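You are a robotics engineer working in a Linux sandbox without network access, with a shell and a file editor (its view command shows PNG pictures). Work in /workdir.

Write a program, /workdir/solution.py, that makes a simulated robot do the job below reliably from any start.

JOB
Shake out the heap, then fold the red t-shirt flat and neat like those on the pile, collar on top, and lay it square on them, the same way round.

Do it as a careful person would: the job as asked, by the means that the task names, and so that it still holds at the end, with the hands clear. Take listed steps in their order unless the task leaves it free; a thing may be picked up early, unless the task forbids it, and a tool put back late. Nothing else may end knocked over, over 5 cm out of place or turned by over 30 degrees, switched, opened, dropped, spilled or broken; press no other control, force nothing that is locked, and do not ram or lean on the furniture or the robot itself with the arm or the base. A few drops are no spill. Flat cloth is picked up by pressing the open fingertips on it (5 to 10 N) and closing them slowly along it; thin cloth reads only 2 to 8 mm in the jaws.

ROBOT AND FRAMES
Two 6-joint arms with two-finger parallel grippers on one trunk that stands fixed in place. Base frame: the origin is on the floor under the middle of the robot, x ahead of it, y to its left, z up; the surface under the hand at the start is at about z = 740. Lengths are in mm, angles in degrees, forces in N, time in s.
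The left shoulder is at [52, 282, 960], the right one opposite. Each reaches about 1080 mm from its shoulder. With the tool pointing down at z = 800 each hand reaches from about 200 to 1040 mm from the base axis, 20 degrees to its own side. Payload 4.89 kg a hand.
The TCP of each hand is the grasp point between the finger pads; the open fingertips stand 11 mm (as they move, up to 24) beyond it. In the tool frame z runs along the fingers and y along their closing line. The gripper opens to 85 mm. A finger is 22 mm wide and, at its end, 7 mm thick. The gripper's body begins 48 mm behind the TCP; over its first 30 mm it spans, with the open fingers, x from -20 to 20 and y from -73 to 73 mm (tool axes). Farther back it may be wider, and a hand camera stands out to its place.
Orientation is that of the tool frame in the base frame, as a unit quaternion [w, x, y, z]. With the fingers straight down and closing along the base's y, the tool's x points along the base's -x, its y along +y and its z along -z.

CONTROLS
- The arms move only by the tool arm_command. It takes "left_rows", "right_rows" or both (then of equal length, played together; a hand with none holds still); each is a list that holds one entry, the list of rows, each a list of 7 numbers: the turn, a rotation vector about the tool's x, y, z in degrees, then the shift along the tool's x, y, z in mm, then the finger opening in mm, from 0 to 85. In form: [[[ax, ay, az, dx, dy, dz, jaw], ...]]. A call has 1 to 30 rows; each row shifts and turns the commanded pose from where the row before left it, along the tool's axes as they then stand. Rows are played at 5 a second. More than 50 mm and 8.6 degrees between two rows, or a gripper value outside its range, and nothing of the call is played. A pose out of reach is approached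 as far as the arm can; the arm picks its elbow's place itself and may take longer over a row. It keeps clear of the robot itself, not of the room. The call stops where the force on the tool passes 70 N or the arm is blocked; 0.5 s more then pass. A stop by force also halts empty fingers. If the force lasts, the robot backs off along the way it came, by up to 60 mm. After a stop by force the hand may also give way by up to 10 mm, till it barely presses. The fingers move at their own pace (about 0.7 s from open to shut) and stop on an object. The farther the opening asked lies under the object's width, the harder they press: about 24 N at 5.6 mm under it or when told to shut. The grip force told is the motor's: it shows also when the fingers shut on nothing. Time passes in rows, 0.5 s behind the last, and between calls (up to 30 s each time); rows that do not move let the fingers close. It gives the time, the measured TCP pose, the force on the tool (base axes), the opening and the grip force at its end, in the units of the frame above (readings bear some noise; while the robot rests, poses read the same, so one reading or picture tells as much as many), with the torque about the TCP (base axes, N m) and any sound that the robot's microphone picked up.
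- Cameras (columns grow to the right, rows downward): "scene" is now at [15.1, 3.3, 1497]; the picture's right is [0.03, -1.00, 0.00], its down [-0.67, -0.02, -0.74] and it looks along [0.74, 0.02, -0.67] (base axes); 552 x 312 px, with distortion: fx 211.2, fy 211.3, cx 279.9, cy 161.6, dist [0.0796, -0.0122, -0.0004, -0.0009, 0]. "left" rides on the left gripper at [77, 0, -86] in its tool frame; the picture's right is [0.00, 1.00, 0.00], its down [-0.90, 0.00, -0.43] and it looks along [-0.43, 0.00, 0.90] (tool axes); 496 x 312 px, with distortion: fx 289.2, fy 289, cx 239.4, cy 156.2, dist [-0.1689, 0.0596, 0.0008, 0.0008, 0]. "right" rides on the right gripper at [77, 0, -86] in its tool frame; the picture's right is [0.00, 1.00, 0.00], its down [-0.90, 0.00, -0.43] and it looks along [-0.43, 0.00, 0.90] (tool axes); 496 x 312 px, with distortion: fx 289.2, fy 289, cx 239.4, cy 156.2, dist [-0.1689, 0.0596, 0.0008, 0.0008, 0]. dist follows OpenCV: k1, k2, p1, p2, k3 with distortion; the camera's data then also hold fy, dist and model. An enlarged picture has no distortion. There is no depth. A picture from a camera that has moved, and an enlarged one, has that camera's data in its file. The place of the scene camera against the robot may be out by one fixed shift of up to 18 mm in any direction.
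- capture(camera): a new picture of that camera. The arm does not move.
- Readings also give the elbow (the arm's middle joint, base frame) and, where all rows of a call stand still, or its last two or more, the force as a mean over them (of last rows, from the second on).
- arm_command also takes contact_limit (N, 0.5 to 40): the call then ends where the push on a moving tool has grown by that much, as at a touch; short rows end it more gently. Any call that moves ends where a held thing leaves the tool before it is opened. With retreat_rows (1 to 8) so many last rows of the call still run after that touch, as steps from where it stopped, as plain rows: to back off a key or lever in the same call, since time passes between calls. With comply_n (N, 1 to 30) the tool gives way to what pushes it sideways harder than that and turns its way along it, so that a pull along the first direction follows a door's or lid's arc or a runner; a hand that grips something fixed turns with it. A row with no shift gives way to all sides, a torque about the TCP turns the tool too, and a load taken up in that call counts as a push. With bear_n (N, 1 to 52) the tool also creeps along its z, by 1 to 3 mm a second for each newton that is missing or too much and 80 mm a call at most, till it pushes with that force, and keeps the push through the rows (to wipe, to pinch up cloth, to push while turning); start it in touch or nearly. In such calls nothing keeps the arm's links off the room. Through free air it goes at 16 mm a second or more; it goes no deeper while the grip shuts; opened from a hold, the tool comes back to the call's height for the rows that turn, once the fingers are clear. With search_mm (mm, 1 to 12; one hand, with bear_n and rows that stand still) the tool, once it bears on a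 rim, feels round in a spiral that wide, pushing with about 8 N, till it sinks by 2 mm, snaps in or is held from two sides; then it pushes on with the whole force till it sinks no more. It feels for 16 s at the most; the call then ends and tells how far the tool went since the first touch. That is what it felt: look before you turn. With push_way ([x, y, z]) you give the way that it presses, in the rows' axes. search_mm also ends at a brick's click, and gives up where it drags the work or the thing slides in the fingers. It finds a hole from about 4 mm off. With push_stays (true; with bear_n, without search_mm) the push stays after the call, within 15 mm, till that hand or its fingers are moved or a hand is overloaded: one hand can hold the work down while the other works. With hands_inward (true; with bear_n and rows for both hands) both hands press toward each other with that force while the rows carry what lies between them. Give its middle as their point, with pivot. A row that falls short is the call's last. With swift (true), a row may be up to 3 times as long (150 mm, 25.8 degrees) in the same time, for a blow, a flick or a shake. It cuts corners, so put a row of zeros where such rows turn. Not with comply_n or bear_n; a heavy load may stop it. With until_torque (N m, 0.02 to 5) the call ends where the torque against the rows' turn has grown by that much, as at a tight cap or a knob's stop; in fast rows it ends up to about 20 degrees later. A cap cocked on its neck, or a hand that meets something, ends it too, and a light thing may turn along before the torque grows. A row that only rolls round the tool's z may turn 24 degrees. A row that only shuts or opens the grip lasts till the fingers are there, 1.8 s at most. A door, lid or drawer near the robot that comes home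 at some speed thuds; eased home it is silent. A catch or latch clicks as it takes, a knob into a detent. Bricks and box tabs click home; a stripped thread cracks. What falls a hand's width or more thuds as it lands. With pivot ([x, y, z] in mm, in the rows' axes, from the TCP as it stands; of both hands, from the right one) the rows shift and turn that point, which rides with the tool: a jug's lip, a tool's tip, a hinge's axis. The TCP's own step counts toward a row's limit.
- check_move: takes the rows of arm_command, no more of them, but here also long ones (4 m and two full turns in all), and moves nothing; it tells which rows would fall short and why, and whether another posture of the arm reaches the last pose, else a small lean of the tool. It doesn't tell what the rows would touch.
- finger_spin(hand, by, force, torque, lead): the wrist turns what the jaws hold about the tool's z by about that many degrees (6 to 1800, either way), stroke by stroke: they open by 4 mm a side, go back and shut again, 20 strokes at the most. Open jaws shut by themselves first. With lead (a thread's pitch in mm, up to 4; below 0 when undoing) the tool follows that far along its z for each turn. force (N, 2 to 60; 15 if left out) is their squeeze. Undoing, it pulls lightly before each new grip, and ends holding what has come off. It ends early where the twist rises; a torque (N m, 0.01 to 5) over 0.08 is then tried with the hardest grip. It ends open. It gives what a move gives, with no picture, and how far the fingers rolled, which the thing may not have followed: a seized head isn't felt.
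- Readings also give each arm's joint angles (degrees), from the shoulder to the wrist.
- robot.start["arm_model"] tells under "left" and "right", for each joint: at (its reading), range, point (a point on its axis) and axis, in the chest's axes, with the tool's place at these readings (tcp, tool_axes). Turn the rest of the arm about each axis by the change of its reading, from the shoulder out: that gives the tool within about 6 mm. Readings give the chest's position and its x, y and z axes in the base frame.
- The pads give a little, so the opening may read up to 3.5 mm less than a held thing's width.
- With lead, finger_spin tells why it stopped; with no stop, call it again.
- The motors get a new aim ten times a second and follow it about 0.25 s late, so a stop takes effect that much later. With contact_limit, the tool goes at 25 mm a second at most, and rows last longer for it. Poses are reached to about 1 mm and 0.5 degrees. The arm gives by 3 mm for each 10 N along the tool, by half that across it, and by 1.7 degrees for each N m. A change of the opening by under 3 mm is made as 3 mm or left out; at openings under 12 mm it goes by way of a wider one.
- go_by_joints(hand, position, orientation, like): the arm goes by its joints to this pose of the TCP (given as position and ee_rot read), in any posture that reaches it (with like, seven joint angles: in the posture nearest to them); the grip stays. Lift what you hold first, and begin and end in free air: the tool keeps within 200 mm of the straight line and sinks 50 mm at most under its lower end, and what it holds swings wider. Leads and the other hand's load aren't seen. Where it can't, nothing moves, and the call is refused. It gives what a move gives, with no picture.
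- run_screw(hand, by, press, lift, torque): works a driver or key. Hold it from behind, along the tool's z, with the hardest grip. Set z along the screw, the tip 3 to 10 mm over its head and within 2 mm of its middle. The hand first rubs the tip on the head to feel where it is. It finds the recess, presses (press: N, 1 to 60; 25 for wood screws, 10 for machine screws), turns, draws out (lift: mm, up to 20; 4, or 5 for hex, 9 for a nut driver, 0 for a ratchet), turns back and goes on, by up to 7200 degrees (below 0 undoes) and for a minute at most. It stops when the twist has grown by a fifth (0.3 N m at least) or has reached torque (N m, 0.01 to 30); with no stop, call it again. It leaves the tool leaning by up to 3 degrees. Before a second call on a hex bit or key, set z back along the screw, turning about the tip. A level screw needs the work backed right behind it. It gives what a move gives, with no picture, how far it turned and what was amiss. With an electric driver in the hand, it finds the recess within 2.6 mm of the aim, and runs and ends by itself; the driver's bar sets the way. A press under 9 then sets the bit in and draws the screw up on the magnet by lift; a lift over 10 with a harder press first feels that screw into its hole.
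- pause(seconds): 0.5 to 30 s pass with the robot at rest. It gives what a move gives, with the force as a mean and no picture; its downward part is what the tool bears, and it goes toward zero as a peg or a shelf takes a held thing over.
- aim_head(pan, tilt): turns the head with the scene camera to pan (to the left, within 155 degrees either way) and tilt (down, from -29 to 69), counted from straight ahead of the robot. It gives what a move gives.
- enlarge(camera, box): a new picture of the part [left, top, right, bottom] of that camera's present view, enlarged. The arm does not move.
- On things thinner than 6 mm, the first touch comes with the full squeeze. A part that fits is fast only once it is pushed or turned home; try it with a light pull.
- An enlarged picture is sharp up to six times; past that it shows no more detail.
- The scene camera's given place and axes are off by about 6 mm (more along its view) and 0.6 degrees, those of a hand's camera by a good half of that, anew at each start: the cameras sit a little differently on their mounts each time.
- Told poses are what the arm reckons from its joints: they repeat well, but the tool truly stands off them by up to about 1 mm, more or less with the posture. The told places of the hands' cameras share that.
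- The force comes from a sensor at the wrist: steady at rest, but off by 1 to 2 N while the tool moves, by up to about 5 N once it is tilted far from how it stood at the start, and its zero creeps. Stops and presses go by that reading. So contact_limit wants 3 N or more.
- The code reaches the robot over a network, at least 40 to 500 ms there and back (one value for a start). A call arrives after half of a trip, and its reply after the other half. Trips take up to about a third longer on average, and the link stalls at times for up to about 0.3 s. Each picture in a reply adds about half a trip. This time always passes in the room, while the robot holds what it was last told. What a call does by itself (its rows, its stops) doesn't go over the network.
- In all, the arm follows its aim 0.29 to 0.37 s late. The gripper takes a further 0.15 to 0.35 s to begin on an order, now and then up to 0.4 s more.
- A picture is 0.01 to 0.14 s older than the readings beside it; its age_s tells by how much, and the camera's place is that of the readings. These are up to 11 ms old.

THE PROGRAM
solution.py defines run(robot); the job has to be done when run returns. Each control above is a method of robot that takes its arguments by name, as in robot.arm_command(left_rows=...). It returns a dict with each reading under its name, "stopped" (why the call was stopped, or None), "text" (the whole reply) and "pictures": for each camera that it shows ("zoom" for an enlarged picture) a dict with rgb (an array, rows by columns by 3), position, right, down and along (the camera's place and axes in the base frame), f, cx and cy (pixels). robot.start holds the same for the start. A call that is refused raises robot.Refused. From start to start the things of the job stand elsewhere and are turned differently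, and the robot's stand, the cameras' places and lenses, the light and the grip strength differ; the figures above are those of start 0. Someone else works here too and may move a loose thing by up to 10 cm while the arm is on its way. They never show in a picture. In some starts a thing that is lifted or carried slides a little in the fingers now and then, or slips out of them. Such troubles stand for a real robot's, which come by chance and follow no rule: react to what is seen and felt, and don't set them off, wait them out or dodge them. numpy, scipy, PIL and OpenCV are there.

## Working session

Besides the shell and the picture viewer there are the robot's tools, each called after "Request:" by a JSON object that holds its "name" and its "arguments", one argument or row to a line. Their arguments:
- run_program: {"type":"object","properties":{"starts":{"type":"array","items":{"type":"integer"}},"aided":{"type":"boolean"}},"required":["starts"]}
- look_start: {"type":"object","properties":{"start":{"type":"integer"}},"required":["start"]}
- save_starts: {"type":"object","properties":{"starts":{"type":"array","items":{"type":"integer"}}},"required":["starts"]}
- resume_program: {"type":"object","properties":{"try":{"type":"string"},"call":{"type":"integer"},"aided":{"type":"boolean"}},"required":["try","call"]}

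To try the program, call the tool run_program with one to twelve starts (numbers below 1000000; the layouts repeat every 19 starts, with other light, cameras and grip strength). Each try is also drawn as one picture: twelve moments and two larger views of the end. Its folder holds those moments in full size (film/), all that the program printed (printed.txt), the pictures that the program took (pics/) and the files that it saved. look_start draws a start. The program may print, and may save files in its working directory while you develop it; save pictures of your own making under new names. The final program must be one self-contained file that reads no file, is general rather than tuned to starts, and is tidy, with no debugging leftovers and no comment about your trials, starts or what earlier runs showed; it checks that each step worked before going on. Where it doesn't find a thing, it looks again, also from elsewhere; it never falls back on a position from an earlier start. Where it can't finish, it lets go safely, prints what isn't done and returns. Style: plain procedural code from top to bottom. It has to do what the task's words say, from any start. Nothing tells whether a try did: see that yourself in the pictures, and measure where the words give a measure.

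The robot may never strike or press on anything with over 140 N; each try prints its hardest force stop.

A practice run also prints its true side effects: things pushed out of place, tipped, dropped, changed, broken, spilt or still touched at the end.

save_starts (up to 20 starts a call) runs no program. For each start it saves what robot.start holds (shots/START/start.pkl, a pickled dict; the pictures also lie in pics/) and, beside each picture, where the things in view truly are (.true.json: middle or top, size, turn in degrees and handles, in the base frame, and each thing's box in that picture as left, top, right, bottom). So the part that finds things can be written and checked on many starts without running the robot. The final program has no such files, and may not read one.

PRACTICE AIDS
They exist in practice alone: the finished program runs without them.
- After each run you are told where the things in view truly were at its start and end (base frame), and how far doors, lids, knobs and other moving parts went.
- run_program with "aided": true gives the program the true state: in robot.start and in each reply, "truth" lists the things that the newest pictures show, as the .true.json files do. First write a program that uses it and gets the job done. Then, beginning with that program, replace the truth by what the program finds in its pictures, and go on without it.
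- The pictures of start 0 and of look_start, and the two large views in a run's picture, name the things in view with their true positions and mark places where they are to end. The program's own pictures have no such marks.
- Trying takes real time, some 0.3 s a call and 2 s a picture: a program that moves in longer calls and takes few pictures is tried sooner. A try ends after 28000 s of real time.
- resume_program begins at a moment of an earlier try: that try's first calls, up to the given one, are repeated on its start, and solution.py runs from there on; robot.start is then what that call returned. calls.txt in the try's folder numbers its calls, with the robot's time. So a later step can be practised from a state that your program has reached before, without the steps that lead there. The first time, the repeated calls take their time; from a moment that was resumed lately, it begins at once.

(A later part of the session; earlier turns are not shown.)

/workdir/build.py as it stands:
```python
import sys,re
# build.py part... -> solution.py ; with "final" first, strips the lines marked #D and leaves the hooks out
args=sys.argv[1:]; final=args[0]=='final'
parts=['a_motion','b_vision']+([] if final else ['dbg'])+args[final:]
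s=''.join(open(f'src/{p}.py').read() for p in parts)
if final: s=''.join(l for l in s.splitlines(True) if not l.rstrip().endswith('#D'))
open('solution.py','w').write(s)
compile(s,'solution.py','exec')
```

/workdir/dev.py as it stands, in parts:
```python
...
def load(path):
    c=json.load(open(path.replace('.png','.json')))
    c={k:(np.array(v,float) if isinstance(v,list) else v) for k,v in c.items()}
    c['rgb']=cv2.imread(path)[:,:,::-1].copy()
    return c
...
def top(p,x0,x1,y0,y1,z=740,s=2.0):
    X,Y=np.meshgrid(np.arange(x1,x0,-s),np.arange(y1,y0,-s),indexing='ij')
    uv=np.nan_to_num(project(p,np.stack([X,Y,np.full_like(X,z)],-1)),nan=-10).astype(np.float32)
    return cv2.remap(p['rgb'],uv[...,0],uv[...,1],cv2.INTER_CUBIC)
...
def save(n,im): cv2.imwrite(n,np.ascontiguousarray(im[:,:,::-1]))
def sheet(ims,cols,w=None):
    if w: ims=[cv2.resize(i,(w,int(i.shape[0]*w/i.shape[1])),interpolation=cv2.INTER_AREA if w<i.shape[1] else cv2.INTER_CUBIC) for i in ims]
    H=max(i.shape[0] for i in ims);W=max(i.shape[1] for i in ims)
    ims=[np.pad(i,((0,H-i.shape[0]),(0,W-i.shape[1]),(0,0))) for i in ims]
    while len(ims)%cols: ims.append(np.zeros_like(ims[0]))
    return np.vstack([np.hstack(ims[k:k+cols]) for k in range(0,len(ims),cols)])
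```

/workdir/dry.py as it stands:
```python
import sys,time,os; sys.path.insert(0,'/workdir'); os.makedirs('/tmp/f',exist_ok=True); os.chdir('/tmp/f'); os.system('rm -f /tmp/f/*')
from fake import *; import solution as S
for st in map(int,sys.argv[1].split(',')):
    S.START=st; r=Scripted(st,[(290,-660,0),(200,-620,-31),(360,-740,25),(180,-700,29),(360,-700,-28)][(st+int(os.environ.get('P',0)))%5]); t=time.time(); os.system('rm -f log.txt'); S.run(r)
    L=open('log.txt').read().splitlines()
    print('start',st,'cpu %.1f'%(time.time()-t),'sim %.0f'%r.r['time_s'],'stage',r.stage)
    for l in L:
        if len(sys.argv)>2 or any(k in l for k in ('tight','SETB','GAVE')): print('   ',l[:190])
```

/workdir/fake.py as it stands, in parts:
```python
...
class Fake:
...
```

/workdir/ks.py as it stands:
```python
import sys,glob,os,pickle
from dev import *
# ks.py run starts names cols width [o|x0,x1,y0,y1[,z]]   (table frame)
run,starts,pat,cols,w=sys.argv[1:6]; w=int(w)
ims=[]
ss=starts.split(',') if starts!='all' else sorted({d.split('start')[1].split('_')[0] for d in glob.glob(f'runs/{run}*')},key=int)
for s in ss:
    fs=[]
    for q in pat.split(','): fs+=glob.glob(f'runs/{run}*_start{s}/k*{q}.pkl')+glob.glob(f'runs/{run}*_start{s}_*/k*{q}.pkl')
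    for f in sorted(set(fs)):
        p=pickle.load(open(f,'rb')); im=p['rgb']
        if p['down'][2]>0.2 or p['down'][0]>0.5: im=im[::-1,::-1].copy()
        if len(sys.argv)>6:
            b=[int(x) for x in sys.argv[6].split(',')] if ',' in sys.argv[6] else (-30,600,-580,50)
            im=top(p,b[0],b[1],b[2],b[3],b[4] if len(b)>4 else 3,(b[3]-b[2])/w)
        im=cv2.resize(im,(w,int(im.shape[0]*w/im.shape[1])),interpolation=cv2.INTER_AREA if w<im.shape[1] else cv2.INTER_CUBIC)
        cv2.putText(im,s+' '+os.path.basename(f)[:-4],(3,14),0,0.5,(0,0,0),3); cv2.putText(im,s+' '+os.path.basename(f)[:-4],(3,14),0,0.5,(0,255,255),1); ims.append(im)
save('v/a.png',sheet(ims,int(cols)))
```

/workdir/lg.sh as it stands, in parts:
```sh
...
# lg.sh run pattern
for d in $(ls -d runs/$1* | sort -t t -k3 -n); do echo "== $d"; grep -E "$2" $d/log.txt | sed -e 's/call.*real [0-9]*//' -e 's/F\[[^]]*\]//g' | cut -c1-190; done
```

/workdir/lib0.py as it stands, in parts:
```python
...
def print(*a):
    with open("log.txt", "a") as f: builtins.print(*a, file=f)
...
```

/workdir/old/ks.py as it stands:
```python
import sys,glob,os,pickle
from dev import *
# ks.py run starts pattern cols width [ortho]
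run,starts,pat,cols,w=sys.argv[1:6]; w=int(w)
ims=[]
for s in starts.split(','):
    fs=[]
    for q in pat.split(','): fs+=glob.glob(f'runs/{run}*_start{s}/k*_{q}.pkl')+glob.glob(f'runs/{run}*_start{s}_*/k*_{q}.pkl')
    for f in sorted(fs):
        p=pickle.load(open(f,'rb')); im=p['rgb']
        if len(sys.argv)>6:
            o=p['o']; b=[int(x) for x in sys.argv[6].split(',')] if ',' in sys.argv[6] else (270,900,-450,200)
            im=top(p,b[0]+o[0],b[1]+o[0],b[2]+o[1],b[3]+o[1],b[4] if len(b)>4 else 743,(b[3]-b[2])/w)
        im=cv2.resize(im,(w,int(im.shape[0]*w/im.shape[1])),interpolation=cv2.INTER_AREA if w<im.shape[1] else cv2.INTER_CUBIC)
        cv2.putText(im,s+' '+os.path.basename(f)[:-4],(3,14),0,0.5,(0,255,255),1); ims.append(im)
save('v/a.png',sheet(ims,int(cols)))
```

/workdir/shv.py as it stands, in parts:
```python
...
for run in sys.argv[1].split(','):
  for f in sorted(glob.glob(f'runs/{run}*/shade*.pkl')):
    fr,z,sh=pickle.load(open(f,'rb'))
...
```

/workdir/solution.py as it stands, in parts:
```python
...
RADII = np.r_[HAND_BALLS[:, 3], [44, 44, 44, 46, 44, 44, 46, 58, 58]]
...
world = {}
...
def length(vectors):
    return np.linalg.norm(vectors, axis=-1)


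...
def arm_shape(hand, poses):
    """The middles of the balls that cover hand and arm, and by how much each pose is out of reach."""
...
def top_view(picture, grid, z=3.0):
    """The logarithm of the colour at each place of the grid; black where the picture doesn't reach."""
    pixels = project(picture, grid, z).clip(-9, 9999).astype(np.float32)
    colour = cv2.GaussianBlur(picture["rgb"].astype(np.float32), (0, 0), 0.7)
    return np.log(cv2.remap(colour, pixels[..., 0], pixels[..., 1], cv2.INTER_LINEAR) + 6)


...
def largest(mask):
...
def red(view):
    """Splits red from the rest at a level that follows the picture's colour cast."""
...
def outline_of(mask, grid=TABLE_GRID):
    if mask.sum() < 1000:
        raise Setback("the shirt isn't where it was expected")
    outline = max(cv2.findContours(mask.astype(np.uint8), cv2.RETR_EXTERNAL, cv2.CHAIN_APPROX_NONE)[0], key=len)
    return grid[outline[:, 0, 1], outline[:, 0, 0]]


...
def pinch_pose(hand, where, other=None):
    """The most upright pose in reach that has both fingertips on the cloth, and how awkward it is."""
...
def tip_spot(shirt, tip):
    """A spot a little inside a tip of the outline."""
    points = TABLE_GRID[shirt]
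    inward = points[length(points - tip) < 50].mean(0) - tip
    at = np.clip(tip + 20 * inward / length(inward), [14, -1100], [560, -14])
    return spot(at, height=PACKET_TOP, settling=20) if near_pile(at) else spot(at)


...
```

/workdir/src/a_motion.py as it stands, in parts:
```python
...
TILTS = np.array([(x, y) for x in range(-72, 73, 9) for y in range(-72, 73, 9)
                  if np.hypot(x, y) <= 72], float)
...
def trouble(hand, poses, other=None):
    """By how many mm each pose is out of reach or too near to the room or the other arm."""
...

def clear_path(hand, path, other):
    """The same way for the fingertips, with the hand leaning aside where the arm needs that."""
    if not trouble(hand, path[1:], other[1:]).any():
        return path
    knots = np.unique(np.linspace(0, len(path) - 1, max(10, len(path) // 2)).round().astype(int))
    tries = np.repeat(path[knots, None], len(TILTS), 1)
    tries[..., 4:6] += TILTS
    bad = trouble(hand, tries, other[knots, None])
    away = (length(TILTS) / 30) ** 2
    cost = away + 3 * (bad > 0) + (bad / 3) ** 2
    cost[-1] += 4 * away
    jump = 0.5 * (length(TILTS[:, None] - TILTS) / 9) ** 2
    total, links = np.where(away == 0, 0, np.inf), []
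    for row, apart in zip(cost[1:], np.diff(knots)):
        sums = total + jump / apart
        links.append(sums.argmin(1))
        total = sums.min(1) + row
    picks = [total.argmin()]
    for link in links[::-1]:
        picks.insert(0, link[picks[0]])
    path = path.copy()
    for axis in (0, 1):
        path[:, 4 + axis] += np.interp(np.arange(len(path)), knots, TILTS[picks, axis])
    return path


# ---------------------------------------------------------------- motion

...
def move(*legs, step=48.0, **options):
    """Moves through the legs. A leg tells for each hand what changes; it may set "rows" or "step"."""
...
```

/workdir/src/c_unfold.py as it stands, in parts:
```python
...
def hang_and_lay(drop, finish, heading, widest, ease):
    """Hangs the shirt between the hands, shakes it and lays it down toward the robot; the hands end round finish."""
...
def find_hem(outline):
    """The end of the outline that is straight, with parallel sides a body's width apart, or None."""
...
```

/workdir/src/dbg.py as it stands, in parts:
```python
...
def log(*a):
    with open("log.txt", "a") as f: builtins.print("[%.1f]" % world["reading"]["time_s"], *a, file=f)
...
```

View /workdir/v/a.png

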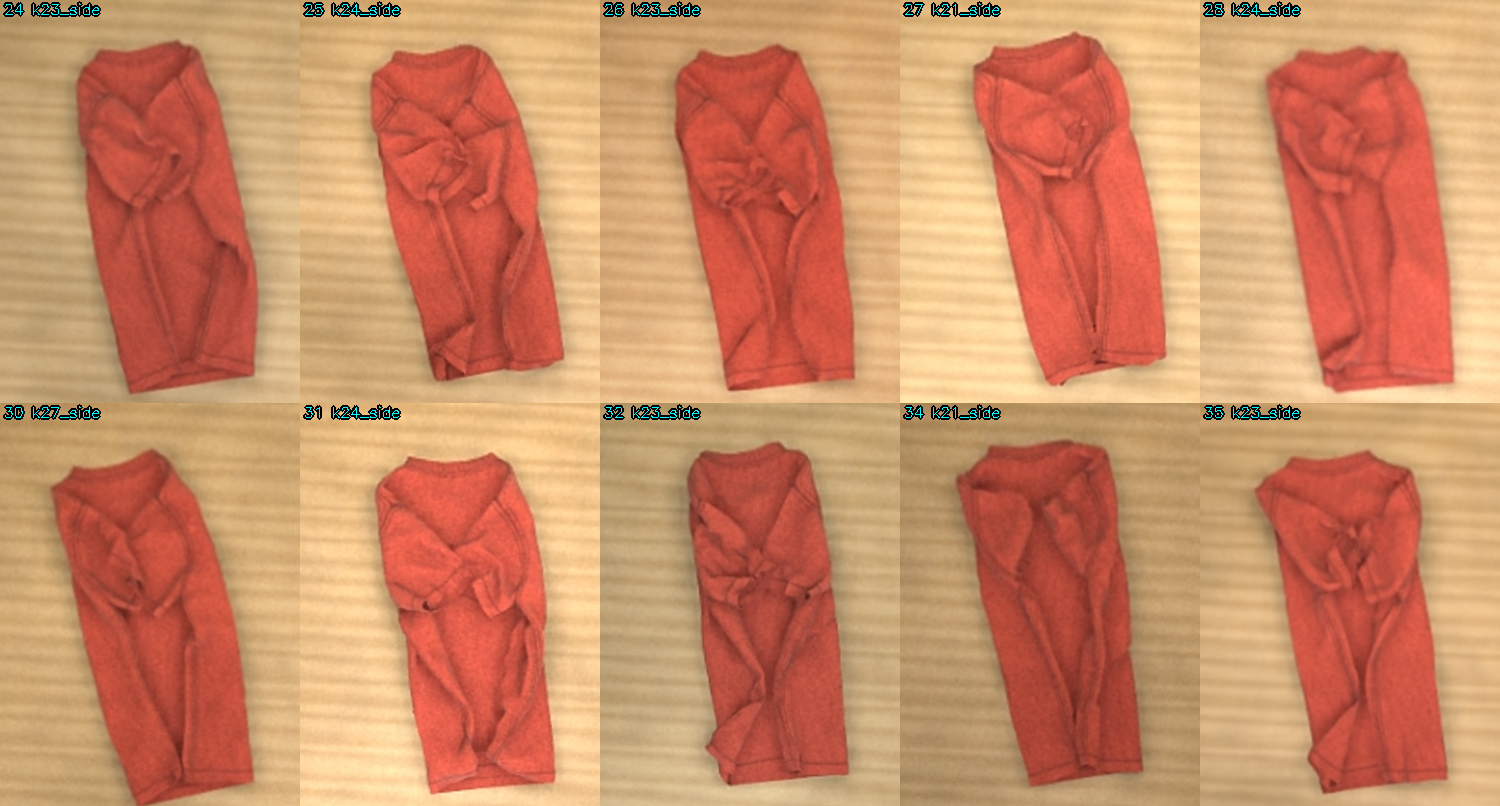

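View /workdir/v/b.png

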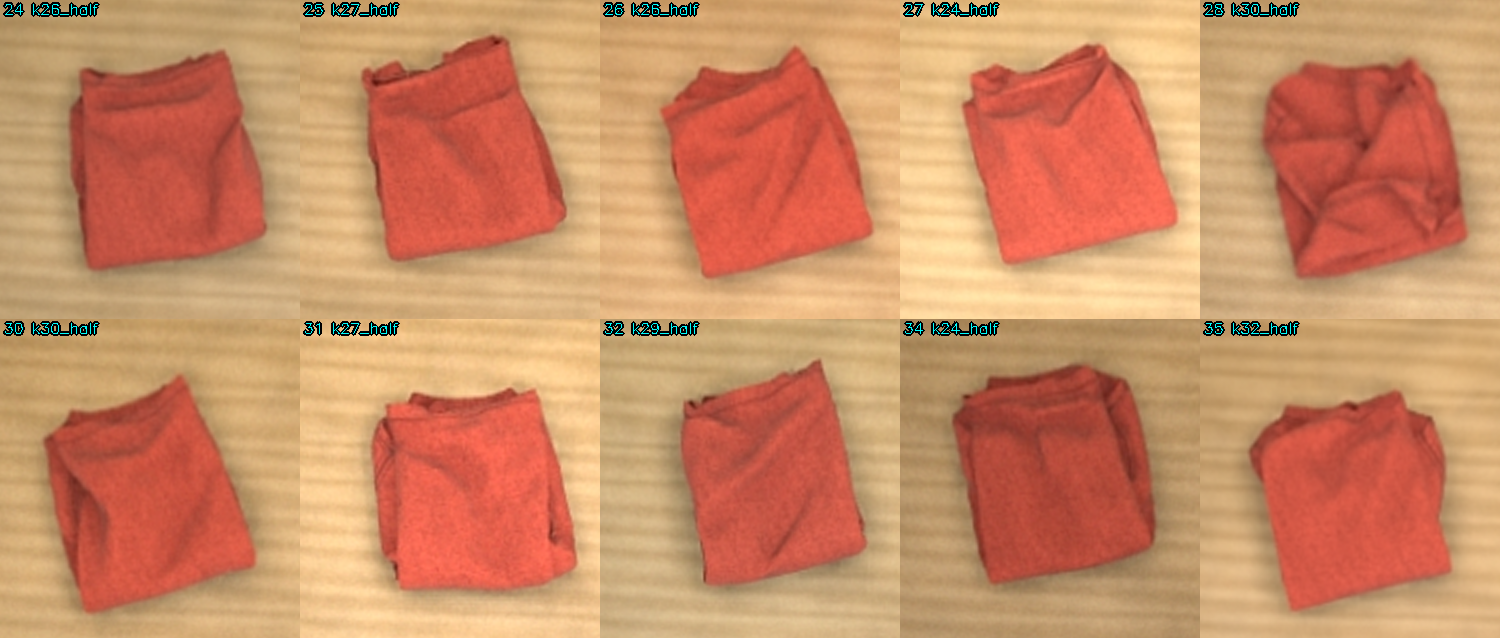

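```bash
cd /workdir; for s in 29 33; do echo == $s; grep -vE " T |stopped:|taut|shaken| up call" runs/018_start$s/log.txt | sed -e 's/call.*real [0-9]*//' -e 's/F\[[^]]*\]//g' | cut -c1-150 | head -48; done; python ks.py 018 29,33 _over 7 270 -60,600,-620,100
```

```text
== 29
[3.2] corner [ 250. -106.  740.]
[10.9] look  l [180 120 229   0   0   0]  gap 85.3 r [ 149 -236  501    0  -12    0]  gap 85.3
[10.9] last None area 29760 long 237.0 hem None
[13.4]   shift [ 4. -4.] 0.012
[18.6] pinched  l [180 120 230   0   0   0]  gap 85.3 r [ 361 -186    2   45    1    0]  gap 4.3
[23.3] hung  l [180 120 230   0   0   0]  gap 85.3 r [ 150 -299  538   20    0    0]  gap 4.3
[28.3] laid  l [180 120 230   0   0   0]  gap 85.3 r [282 -55  15  20   0   0]  gap 4.3
[32.8] look  l [181 120 230   0   0   0]  gap 85.3 r [ 149 -234  499    0  -11    0]  gap 85.3
[32.8] last None area 55848 long 422.0 hem None
[36.1]   shift [4. 2.] 0.022
[36.1]   shift [-0. -2.] 0.014
[45.6] pinched  l [299 -48   5 -45   0   0]  gap 5.9 r [  59 -354    4   30  -10   -6]  gap 3.5
[59.1] laid  l [ 76 -41  16  -7  25   0]  gap 4.9 r [  76 -460   16   68    7    9]  gap 3.5
[63.6] look  l [179 120 232  -7   0   0]  gap 85.3 r [ 151 -237  500    0  -12    0]  gap 85.3
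[63.6] last tips area 89400 long 471.0 hem None
[66.2]   shift [6. 0.] 0.007
[66.2]   shift [ 2. -8.] 0.006
[75.2] pinched  l [ 299 -140    2  -45    0   -1]  gap 4.1 r [  78 -468    2   45    0    0]  gap 3.5
[87.2] laid  l [ 75 -60  15 -11  25   0]  gap 3.2 r [  75 -439   16   79    7   18]  gap 3.5
[91.7] look  l [180 120 231 -11   0   0]  gap 85.3 r [ 152 -236  500    0  -12    0]  gap 85.3
[91.7] last tips area 103972 long 475.0 hem (-78, 429, 289, np.float64(17.3))
[94.0]   shift [ 4. -2.] 0.013
[94.0]   shift [ 4. -6.] 0.027
[103.0] pinched  l [333 -82   2 -45   0  -1]  gap 3.5 r [  80 -444    3   45   -4   -4]  gap 3.5
[114.6] laid  l [ 75 -40  16  -9  25   0]  gap 3.5 r [  76 -460   15   80    7    9]  gap 3.5
[119.6] look  l [179 121 230 -10   0   0]  gap 85.3 r [ 149 -236  500    0  -12    0]  gap 85.3
[119.6] last tips area 78684 long 451.0 hem None
[122.0]   shift [ 4. -6.] 0.056
[122.0]   shift [ 6. -8.] 0.009
[131.4] pinched  l [ 94 -53   3 -45   0   0]  gap 5.9 r [ 334 -364    2   45    0    0]  gap 3.5
[143.8] laid  l [ 74 -55  16 -83  25   0]  gap 5.7 r [  75 -446   15    7    7    9]  gap 3.2
[148.6] look  l [180 119 229 -83   0   0]  gap 85.3 r [ 147 -235  498    0  -12   -1]  gap 85.3
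[148.6] last tips area 95320 long 488.0 hem (6, 319, 316, np.float64(4.1))
[151.2]   shift [6. 0.] 0.015
[151.2]   shift [ 8. -2.] 0.011
[155.1] pinched  l [335 -78   3 -84   0  -9]  gap 1.9 r [ 364 -361    2   96    0    0]  gap 3.2
[162.1]   tight right 42 [ 121. -409.   32.  100.   22.   36.    0.]
[162.1] SETBACK no clear way for the right hand
[173.8] look  l [180 120 230 -80   0   0]  gap 85.3 r [ 152 -237  501    0  -12    0]  gap 85.3
[173.8] last None area 42300 long 384.0 hem None
[176.4]   shift [2. 2.] 0.054
[185.0] pinched  l [180 120 230 -80   0   0]  gap 85.3 r [ 194 -375    8   45    0    0]  gap 6.8
[189.7] hung  l [180 120 230 -80   0   0]  gap 85.3 r [ 151 -302  539   20    0    0]  gap 5.9
[194.6] laid  l [180 120 230 -80   0   0]  gap 85.3 r [281 -56  17  20   0   0]  gap 6.5
[200.1] look  l [180 120 230 -80   0   0]  gap 85.3 r [ 149 -236  499    0  -11    1]  gap 85.3
[200.1] last None area 46028 long 420.0 hem None
[202.7]   shift [10. -2.] 0.083
[202.7]   shift [4. 0.] 0.02
== 33
[3.5] corner [296.  44. 740.]
[10.1] look  l [134 120 230   0   0   0]  gap 85.1 r [ 150 -235  500    0  -12    0]  gap 85.1
[10.1] last None area 30324 long 241.0 hem None
[13.1]   shift [-0. -2.] 0.013
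[19.2] pinched  l [134 120 230   0   0   0]  gap 85.1 r [ 434 -191    3   45    1    0]  gap 4.3
[24.4] hung  l [134 120 230   0   0   0]  gap 85.1 r [ 151 -301  538   20    0    0]  gap 4.3
[29.5] laid  l [134 120 230   0   0   0]  gap 85.1 r [278 -55  15  20   0   0]  gap 4.3
[34.3] look  l [134 121 230   0   0   0]  gap 85.1 r [ 149 -235  499    0  -12    0]  gap 85.1
[34.3] last None area 59240 long 436.0 hem None
[38.0]   shift [ 8. -2.] 0.03
[38.0]   shift [2. 2.] 0.014
[49.8] pinched  l [312 -55   3 -45   0   0]  gap 5.2 r [  67 -366    3   45    0    0]  gap 4.0
[63.4] laid  l [ 77 -42  15  -7  25   0]  gap 5.2 r [  75 -460   16   83   -2    0]  gap 3.6
[68.5] look  l [134 121 230  -7   0   0]  gap 85.1 r [ 151 -236  500    0  -12    0]  gap 85.1
[68.5] last tips area 89984 long 478.0 hem None
[72.2]   shift [ 8. -2.] 0.007
[72.2]   shift [2. 0.] 0.007
[84.4] pinched  l [ 290 -138    3  -45    0    0]  gap 3.2 r [  76 -463    3   45    0    0]  gap 4.0
[97.7] laid  l [ 75 -62  15 -12  25   0]  gap 2.9 r [  74 -438   17   78    7  -18]  gap 3.2
[102.7] look  l [134 120 230 -12   0   0]  gap 85.1 r [ 151 -235  499    0  -12    0]  gap 85.1
[102.7] last tips area 96828 long 493.0 hem None
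[105.7]   shift [ 8. -2.] 0.018
[105.7]   shift [6. 0.] 0.059
[120.8] look  l [134 121 231 -45   0   0]  gap 85.1 r [ 150 -236  499    0  -12    0]  gap 85.1
[120.8] last None area 99536 long 499.0 hem (87, 479, 263, np.float64(20.7))
[123.7]   shift [4. 0.] 0.012
[123.7]   shift [2. 0.] 0.035
[138.0] look  l [134 120 230 -45   0   0]  gap 85.1 r [ 151 -237  499    0  -12    0]  gap 84.8
[138.0] last None area 100520 long 500.0 hem (87, 476, 270, np.float64(19.6))
[140.9]   shift [ 8. -2.] 0.012
[140.9]   shift [2. 2.] 0.037
[156.1] look  l [134 121 229 -45   0   0]  gap 85.1 r [ 152 -235  499    0  -12    0]  gap 85.1
[156.1] last None area 101448 long 502.0 hem (90, 470, 254, np.float64(20.1))
[159.0]   shift [-2.  2.] 0.008
[159.0]   shift [2. 0.] 0.033
[173.5] look  l [134 120 230 -45   0   0]  gap 85.1 r [ 150 -236  499    0  -12    0]  gap 85.1
[173.5] last None area 101976 long 500.0 hem (87, 474, 264, np.float64(18.2))
[176.8]   shift [ 8. -4.] 0.01
[176.8]   shift [2. 0.] 0.031
[189.8] look  l [134 120 230 -45   0   0]  gap 85.1 r [ 152 -235  499    0  -12    0]  gap 85.1
[189.8] last None area 101980 long 500.0 hem (84, 473, 275, np.float64(23.5))
[195.0]   shift [-2.  2.] 0.009
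[195.0]   shift [2. 0.] 0.031
[212.3] look  l [134 120 229 -45   0   0]  gap 85.1 r [ 152 -235  500    0  -12    0]  gap 85.1
[212.3] last None area 101136 long 501.0 hem (-78, 430, 276, np.float64(23.2))
[215.8]   shift [10. -4.] 0.015
[215.8]   shift [2. 0.] 0.016
[229.9] GAVE UP the shirt couldn't be laid out flat
```

View /workdir/v/a.png

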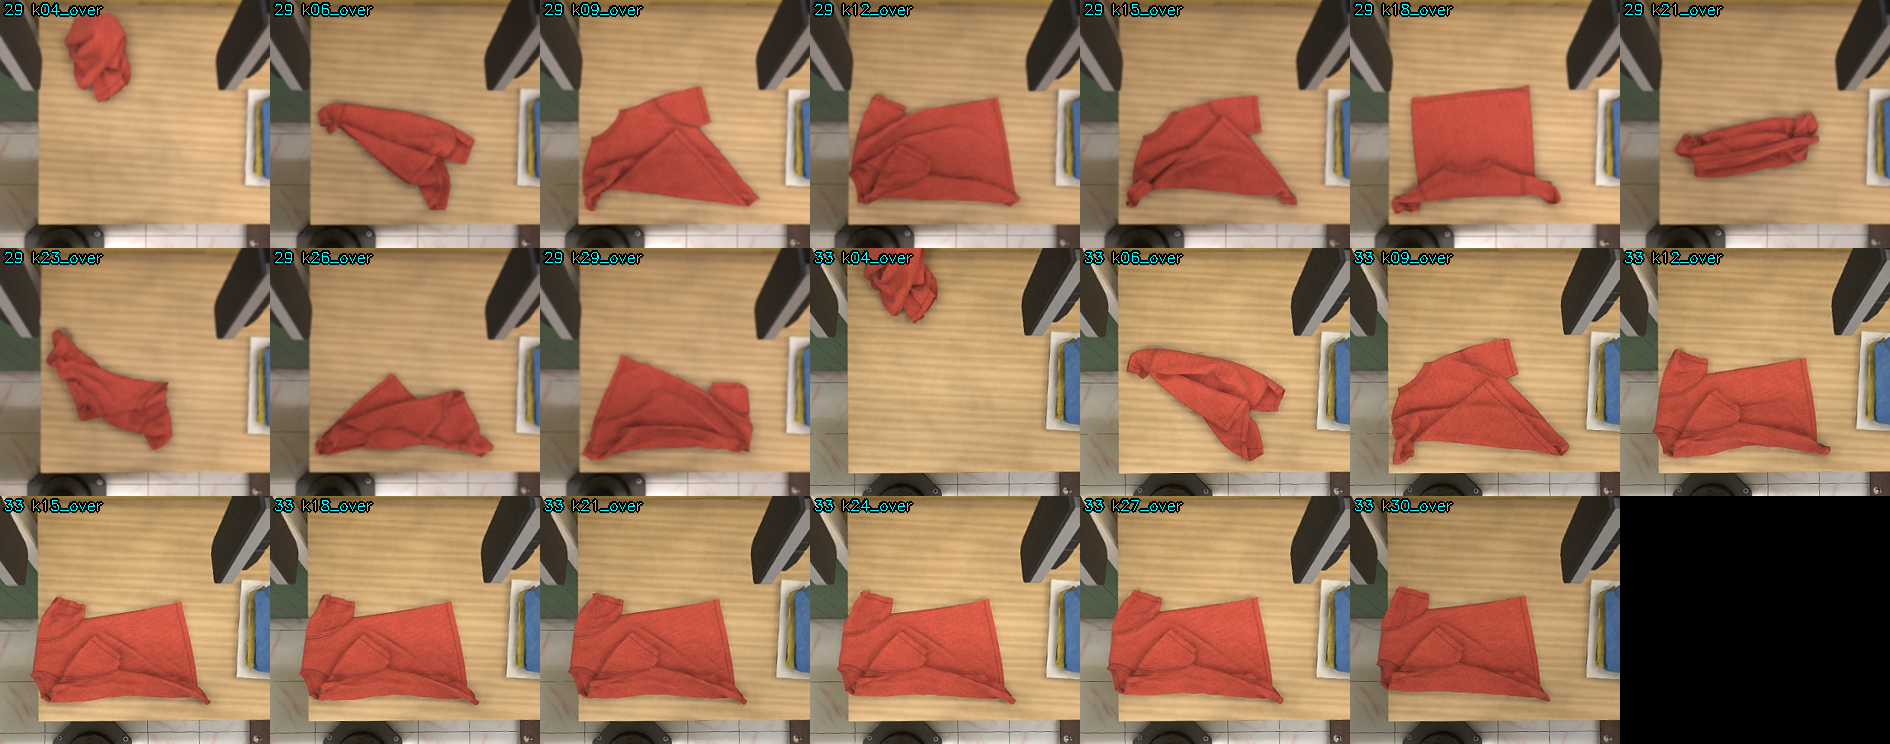

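```bash
cd /workdir; grep -n "" runs/018_start33/log.txt | sed -n '/102.7/,/120.8/p' | cut -c1-260; cat > /tmp/t3.py <<'E'
import sys,pickle; sys.path.insert(0,'/workdir')
import os; os.chdir('/tmp')
import solution as S, numpy as np
d='/workdir/runs/018_start33/'
p=pickle.load(open(d+'k12_over.pkl','rb')); c=p['corner']
S.world.update(corner=c,boxes=S.ROOM+[(np.array([-200,-520,0])-c,np.array([120,520,950])-c,0)],pile=dict(middle=np.array([240,-645.]),heading=-2))
for k in ('k13_hover','k14_hover'):
    q=pickle.load(open(d+k+'.pkl','rb')); print({h:v.round() for h,v in q['poses'].items()})
shirt=S.largest(S.red(S.top_view(p,S.TABLE_GRID))); outline=S.outline_of(shirt)
near = outline[outline[:, 0] < outline[:, 0].min() + 110]
held = near[[near[:, 1].argmax(), near[:, 1].argmin()]]
far = outline[outline[:, 0] > outline[:, 0].max() - 60]
reach = S.length(far[:, None] - held) + 0.5 * far[:, :1]
k, end = np.unravel_index(reach.argmax(), reach.shape)
tips=sorted([far[k],held[end]],key=lambda t:-t[1]); print(tips)
wl,wr=[S.tip_spot(shirt,t) for t in tips]
pr,cr=S.pinch_pose('right',wr); pl,cl=S.pinch_pose('left',wl,pr); print(wl,wr,pl,cl,pr,cr)
E
python /tmp/t3.py
```

```text
43:[102.7] look call 45 real 674 l [134 120 230 -12   0   0] F[-0.3 -0.6 -0.3] gap 85.1 r [ 151 -235  499    0  -12    0] F[-0.6 -0.1  0.3] gap 85.1
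44:[102.7]       T [[72, -451, 28], [307, -395, 2], [325, -53, 6], [215, -147, 7], [72, -17, 3]] 0.65 38.0
45:[102.7] last tips area 96828 long 493.0 hem None
46:[105.7]   shift [ 8. -2.] 0.018
47:[105.7]   shift [6. 0.] 0.059
48:[111.3] stopped: stopped in row 5 (right hand): the force on the tool passed its limit at 70 N (the readings are from after the stop); the commanded pose is now the measured one
49:[111.3] SETBACK the arm was stopped: stopped in row 5 (right hand): the force on the tool passed its limit at 70 N (the readings are from after the stop); the commanded pose is now the measured one
50:[120.8] look call 56 real 748 l [134 121 231 -45   0   0] F[ 0.4 -0.2 -0.1] gap 85.1 r [ 150 -236  499    0  -12    0] F[-0.4  0.6  0.2] gap 85.1
{'left': array([309., -54.,  82., -45.,  -1.,   0.,  85.]), 'right': array([  62., -437.,   84.,   45.,   -0.,    0.,   85.])}
{'left': array([309., -54.,  82., -45.,  -1.,   0.,  85.]), 'right': array([  62., -437.,   84.,   45.,   -0.,    0.,   85.])}
[array([328., -46.]), array([  58., -458.])]
{'at': array([309.7, -54. ]), 'across': 0.0, 'slack': 90, 'jaw': 40.0, 'height': 5.0, 'closing': 2, 'settling': 3} {'at': array([  64. , -438.9]), 'across': 0.0, 'slack': 90, 'jaw': 40.0, 'height': 5.0, 'closing': 2, 'settling': 3} [309.7 -54.    3.  -45.    0.   -0.   40. ] 0.06489974161268573 [  64.  -438.9    3.    45.     0.     0.    40. ] 0.06489974161268573
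```

```bash
cd /workdir; python - <<'E'
from dev import *
import glob
ims=[pickle.load(open(f'runs/018_start33/{k}.pkl','rb'))['rgb'] for k in ('k14_hover','k17_hover','k32_hover')]
save('v/a.png',sheet(ims,3,620))
E
sed -n '44,58p' runs/018_start33/calls.txt; ls runs/018_start33/film; cat runs/018_start33/printed.txt | head
```

```text
44 102.7 s arm_command
45 103.1 s capture
46 105.7 s arm_command
47 105.9 s capture
48 106.2 s capture
49 108.6 s arm_command
50 111.3 s arm_command
51 113.5 s arm_command
52 115.0 s arm_command
53 117.0 s arm_command
54 118.5 s arm_command
55 120.8 s arm_command
56 121.0 s capture
57 123.7 s arm_command
58 124.0 s capture
00_0s.png
01_19s.png
02_35s.png
03_50s.png
04_69s.png
05_90s.png
06_111s.png
07_134s.png
08_159s.png
09_177s.png
10_210s.png
11_235s.png
```

View /workdir/v/a.png

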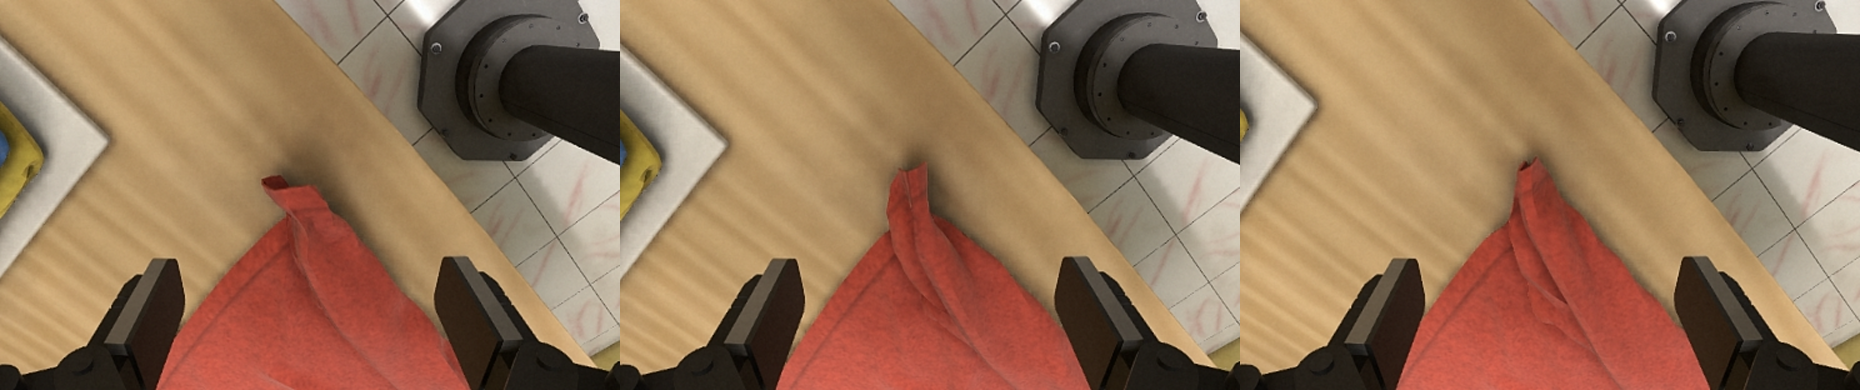

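```bash
cd /workdir; cat > /tmp/t4.py <<'E'
import sys,pickle; sys.path.insert(0,'/workdir')
import os; os.chdir('/tmp')
from fake import *; import solution as S, numpy as np
def setup(st,c,pl,pr):
    r=Fake(st); c=np.array([*c,740.])
    S.world.update(robot=r,reading=r.start,jaw={h:85. for h in S.HANDS},corner=c,boxes=[])
    S.move({h:dict(at=p[:3],yaw=p[3],lean=p[4:6],jaw=0) for h,p in (('left',pl),('right',pr))},step=85)
    S.world['boxes']=S.ROOM+[(np.array([-200,-520,0])-c,np.array([120,520,950])-c,0)]
def tight(hand,path,bad):
    if bad[1:].max()>4:
        print(hand)
        for p,b in zip(path,bad): print('  ',p.round(),b.round())
S.tight=tight
setup(10,(250,-106),[335,-78,3,-84,0,-9],[364,-361,2,96,0,0])
try: S.hang_and_lay(425, np.array([72.0, -264.0]), 10, 305, 0)
except S.Setback as e: print(e)
E
python /tmp/t4.py
```

```text
right
   [ 186. -414.  480.  100.   25.    4.    0.] 0.0
   [ 208. -412.  475.  100.   31.    6.    0.] 0.0
   [ 230. -409.  470.  100.   38.    7.    0.] 0.0
   [ 251. -407.  465.  100.   45.    8.    0.] 0.0
   [ 273. -404.  460.  100.   52.    9.    0.] 0.0
   [ 295. -402.  455.  100.   59.   10.    0.] 0.0
   [ 316. -399.  450.  100.   66.   12.    0.] 0.0
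   [ 359. -387.  450.  100.   69.   17.    0.] 0.0
   [ 401. -375.  450.  100.   72.   22.    0.] 0.0
   [ 444. -363.  450.  100.   76.   18.    0.] 0.0
   [ 486. -350.  450.  100.   79.   14.    0.] 0.0
   [ 529. -338.  450.  100.   82.   14.    0.] 0.0
   [ 529. -338.  450.  100.   82.   14.    0.] 0.0
   [ 529. -338.  450.  100.   82.   14.    0.] 0.0
   [ 529. -338.  450.  100.   82.   14.    0.] 0.0
   [ 501. -343.  421.  100.   80.   14.    0.] 0.0
   [ 473. -348.  392.  100.   78.   14.    0.] 0.0
   [ 445. -353.  363.  100.   76.   13.    0.] 0.0
   [ 417. -358.  334.  100.   74.   13.    0.] 0.0
   [ 389. -363.  305.  100.   72.   13.    0.] 0.0
   [ 357. -369.  271.  100.   66.   12.    0.] 0.0
   [ 326. -374.  236.  100.   60.   11.    0.] 0.0
   [ 294. -380.  202.  100.   54.   10.    0.] 0.0
   [ 262. -385.  168.  100.   48.    8.    0.] 0.0
   [ 231. -391.  134.  100.   37.    7.    0.] 0.0
   [ 199. -396.   99.  100.   27.    6.    0.] 0.0
   [ 167. -402.   65.  100.   21.   10.    0.] 0.0
   [ 144. -406.   49.  100.   19.   14.    0.] 0.0
   [ 121. -410.   32.  100.   26.   27.    0.] 43.0
   [  98. -414.   16.  100.   34.   40.    0.] 0.0
no clear way for the right hand
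```

```bash
cd /workdir; python - <<'E'
def sub(path, a, b):
    s=open(path).read(); assert s.count(a)==1,(path,a,s.count(a)); open(path,'w').write(s.replace(a,b))
A='src/a_motion.py'
s=open(A).read()
i,j=s.index('def clear_path'),s.index('# ---------------------------------------------------------------- motion')
s=s[:i]+'''def clear_path(hand, path, other):
    """The same way for the fingertips, with the hand leaning aside where the arm needs that."""
    if not trouble(hand, path[1:], other[1:]).any():
        return path
    tries = np.repeat(path[:, None], len(TILTS), 1)
    tries[..., 4:6] += TILTS
    bad = trouble(hand, tries, other[:, None])
    away = (length(TILTS) / 30) ** 2
    cost = 0.6 * (away + 3 * (bad > 0) + (bad / 3) ** 2)
    cost[-1] += 4 * away
    jump = 0.5 * (length(TILTS[:, None] - TILTS) / 9) ** 2
    total, links = np.where(away == 0, 0, np.inf), []
    for row in cost[1:]:
        sums = total + jump
        links.append(sums.argmin(1))
        total = sums.min(1) + row
    picks = [total.argmin()]
    for link in links[::-1]:
        picks.insert(0, link[picks[0]])
    path = path.copy()
    path[:, 4:6] += TILTS[picks]
    return path


'''+s[j:]
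open(A,'w').write(s)
E
python build.py c_unfold d_fold; python /tmp/t4.py | tail -8; python dry.py 0,1,2,5,9,10,16,6,11
```

```text
start 0 cpu 3.6 sim 189 stage 11
    [189.1] GAVE UP the collar doesn't show in the middle on top
start 1 cpu 2.7 sim 183 stage 11
    [183.0] GAVE UP the collar doesn't show in the middle on top
start 2 cpu 3.5 sim 183 stage 11
    [182.5] GAVE UP the collar doesn't show in the middle on top
start 5 cpu 2.5 sim 171 stage 10
    [171.0] GAVE UP the collar doesn't show in the middle on top
start 9 cpu 4.0 sim 192 stage 12
    [192.3] GAVE UP the collar doesn't show in the middle on top
start 10 cpu 2.5 sim 179 stage 11
    [178.8] GAVE UP the collar doesn't show in the middle on top
start 16 cpu 3.3 sim 198 stage 12
    [198.0] GAVE UP the collar doesn't show in the middle on top
start 6 cpu 2.8 sim 200 stage 12
    [199.7] GAVE UP the collar doesn't show in the middle on top
start 11 cpu 2.7 sim 183 stage 11
    [182.6] GAVE UP the collar doesn't show in the middle on top
```

```bash
cd /workdir; python - <<'E'
A='src/a_motion.py'
s=open(A).read()
i,j=s.index('def clear_path'),s.index('# ---------------------------------------------------------------- motion')
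s=s[:i]+'''def lean_clear(hand, path, other, count):
    """Picks a lean at so many places of the path, keeping trouble, leans and their changes small."""
    knots = np.unique(np.linspace(0, len(path) - 1, count).round().astype(int))
    tries = np.repeat(path[knots, None], len(TILTS), 1)
    tries[..., 4:6] += TILTS
    bad = trouble(hand, tries, other[knots, None])
    away = (length(TILTS) / 30) ** 2
    cost = away + 3 * (bad > 0) + (bad / 3) ** 2
    cost[-1] += 4 * away
    jump = 0.5 * (length(TILTS[:, None] - TILTS) / 9) ** 2
    total, links = np.where(away == 0, 0, np.inf), []
    for row, apart in zip(cost[1:], np.diff(knots)):
        sums = total + jump / apart
        links.append(sums.argmin(1))
        total = sums.min(1) + row
    picks = [total.argmin()]
    for link in links[::-1]:
        picks.insert(0, link[picks[0]])
    path = path.copy()
    for axis in (0, 1):
        path[:, 4 + axis] += np.interp(np.arange(len(path)), knots, TILTS[picks, axis])
    return path


def clear_path(hand, path, other):
    """The same way for the fingertips, with the hand leaning aside where the arm needs that."""
    if not trouble(hand, path[1:], other[1:]).any():
        return path
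    smooth = lean_clear(hand, path, other, max(10, len(path) // 2))
    return smooth if trouble(hand, smooth[1:], other[1:]).max() < 6 else lean_clear(hand, path, other, len(path))


'''+s[j:]
open(A,'w').write(s)
E
python build.py c_unfold d_fold; python /tmp/t4.py | tail -8
cat > /tmp/tips.py <<'E'
import sys,glob,os,pickle,re; sys.path.insert(0,'/workdir')
from dev import *
os.chdir('/tmp'); import solution as S; os.chdir('/workdir')
ims=[]
for run in sys.argv[1].split(','):
  for d in sorted(glob.glob(f'runs/{run}*')):
    L=[l for l in open(d+'/log.txt') if '] last ' in l]
    fs=sorted(glob.glob(d+'/k*_over.pkl'),key=lambda f:int(os.path.basename(f)[1:].split('_')[0]))
    for f,l in zip(fs,L):
        if 'last tips' not in l: continue
        p=pickle.load(open(f,'rb')); shirt=S.largest(S.red(S.top_view(p,S.TABLE_GRID))); outline=S.outline_of(shirt); hem=S.find_hem(outline)
        if hem and (abs(hem["heading"]) < 60 or abs(hem["heading"]) > 145): continue
        near = outline[outline[:, 0] < outline[:, 0].min() + 110]
        held = near[[near[:, 1].argmax(), near[:, 1].argmin()]]
        im=top(p,0,440,-540,30,3,2.5).copy()
        for far,col,w in ((outline[outline[:, 0] > outline[:, 0].max() - 60],(0,0,255),3),(outline[S.length(outline-outline[outline[:,0].argmax()])<50],(0,255,0),1)):
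            reach = S.length(far[:, None] - held) + 0.5 * far[:, :1]
            k, end = np.unravel_index(reach.argmax(), reach.shape)
            q=[(int((30-t[1])/2.5),int((440-t[0])/2.5)) for t in (far[k],held[end])]
            cv2.line(im,q[0],q[1],col,w)
        cv2.putText(im,d[5:8]+' '+d.split('start')[1]+' '+os.path.basename(f)[:3],(3,12),0,0.4,(0,0,0),1); ims.append(im)
print(len(ims)); save('v/a.png',sheet(ims,8))
E
python /tmp/tips.py 016,017,018
```

```text
25
```

View /workdir/v/a.png

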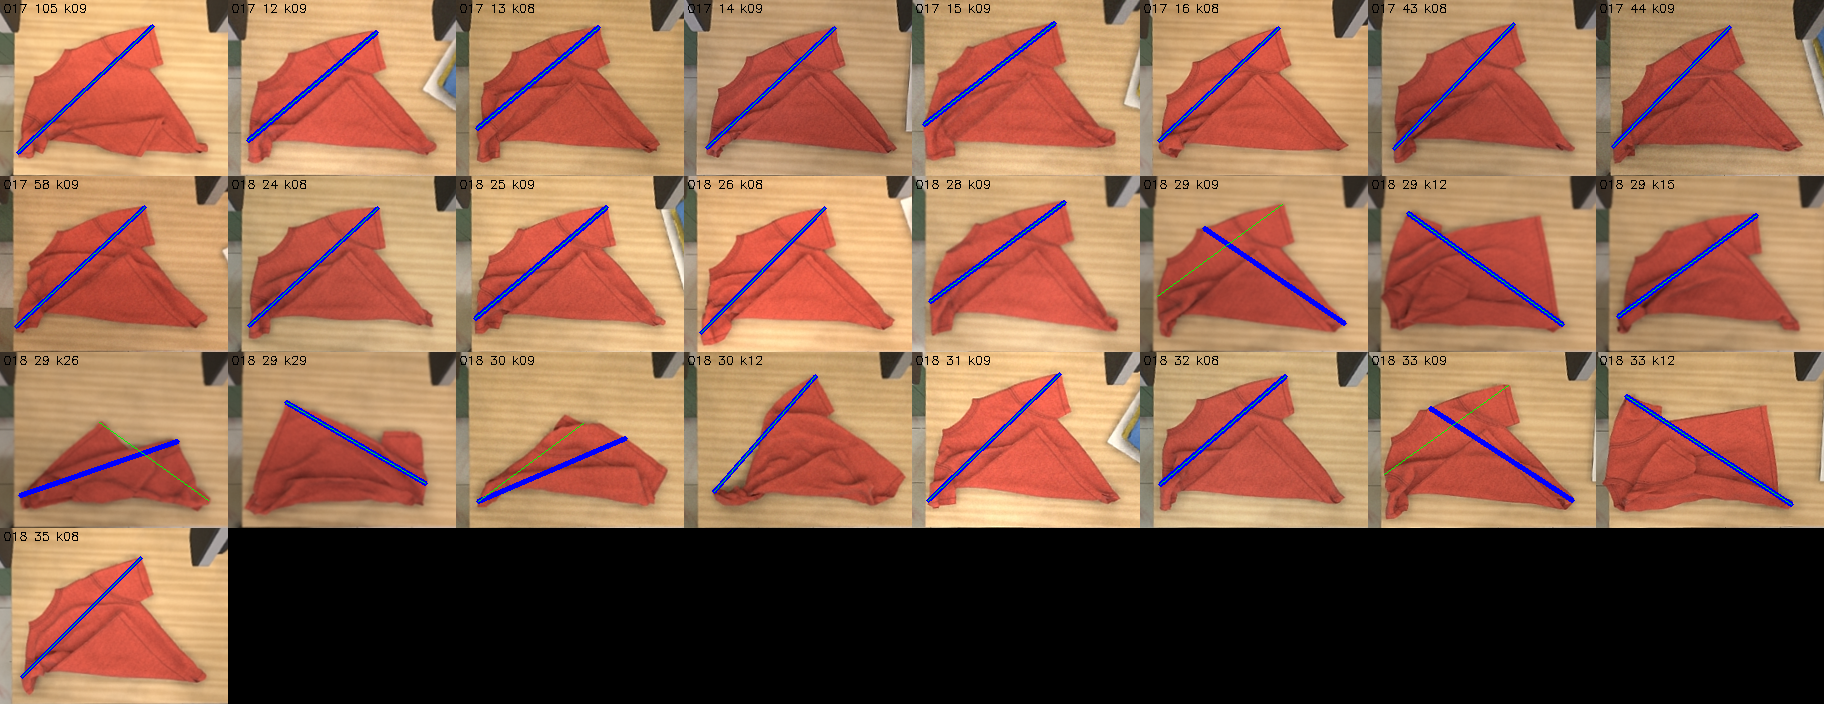

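```bash
cd /workdir; cat > /tmp/t5.py <<'E'
import sys,glob,re; sys.path.insert(0,'/workdir')
import os; os.chdir('/tmp')
import solution as S, numpy as np
res=[]
for d in sorted(glob.glob('/workdir/runs/01[5678]*')):
    T=open(d+'/log.txt').read(); m=re.search(r'corner \[(.*?)\]',T)
    if not m: continue
    c=np.array(m.group(1).split(),float); S.world.update(corner=c)
    for l in T.splitlines():
        for h,k in (('left',' l '),('right',' r ')):
            m=re.search(k+r'\[(.*?)\]',l)
            if not m or 'call' not in l: continue
            p=np.r_[np.array(m.group(1).split(),float),0]
            b=S.arm_shape(h,p[None])[0][0]; g=S.length(b[:9,None]-b[None,16:])-S.RADII[:9,None]-54
            res.append((round(float(g.min())),tuple(map(int,np.unravel_index(g.argmin(),g.shape))),d[14:],h,l.split()[1],p[:6].astype(int).tolist()))
for r in sorted(res)[:14]: print(r)
E
python /tmp/t5.py; grep -E "laid|!!|corner" runs/018_start28/log.txt | tail -3 | cut -c1-200;  grep corner runs/018_start28/log.txt
```

```text
(38, (5, 3), '017_start18', 'right', 'laid', [234, -622, 71, -97, 54, -7])
(43, (6, 1), '017_start47', 'right', 'laid', [158, -696, 69, -75, 35, 32])
(44, (6, 1), '018_start28', 'right', 'laid', [136, -705, 70, -76, 25, 29])
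(89, (5, 3), '018_start35', 'right', 'laid', [234, -679, 69, -101, 43, -8])
(105, (7, 1), '017_start105', 'right', 'pinched', [53, -337, 7, 101, -3, 18])
(105, (7, 1), '018_start24', 'right', 'pinched', [53, -324, 7, 99, -4, 23])
(110, (6, 1), '017_start105', 'right', 'laid', [51, -232, 16, 11, -13, 20])
(112, (6, 1), '018_start24', 'right', 'laid', [60, -231, 16, 9, -12, 20])
(116, (7, 1), '017_start43', 'right', 'pinched', [61, -351, 6, 102, -2, 12])
(121, (5, 3), '018_start35', 'right', 'laid', [74, -434, 16, -1, 25, 0])
(122, (5, 3), '018_start32', 'right', 'laid', [204, -701, 69, -103, 34, -10])
(122, (6, 1), '018_start32', 'right', 'laid', [75, -440, 16, 2, -2, 0])
(123, (5, 3), '017_start16', 'left', 'laid', [75, -39, 16, -9, 25, 0])
(123, (6, 1), '017_start43', 'right', 'laid', [60, -237, 16, 13, -13, 20])
[182.3] laid call 89 real 1021 l [224 120 230 -82   0   0] F[-0.3  0.2  0. ] gap 85.0 r [ 343 -219   15   25   -6   19] F[ 0.2 -0.7  0.7] gap 2.7
[264.8] laid call 126 real 1549 l [224 120 230 -80   0   0] F[0.  0.1 0.3] gap 85.0 r [ 136 -705   70  -76   25   29] F[-0.3 -2.6 -2.6] gap 3.9
[267.2]   !! right hand out of reach, approached as far as the arm can: row 4 (row 4: the arm would meet the robot's body; short by 8.0 mm and 5.0 degrees)
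[2.6] corner [206. 192. 740.]
```

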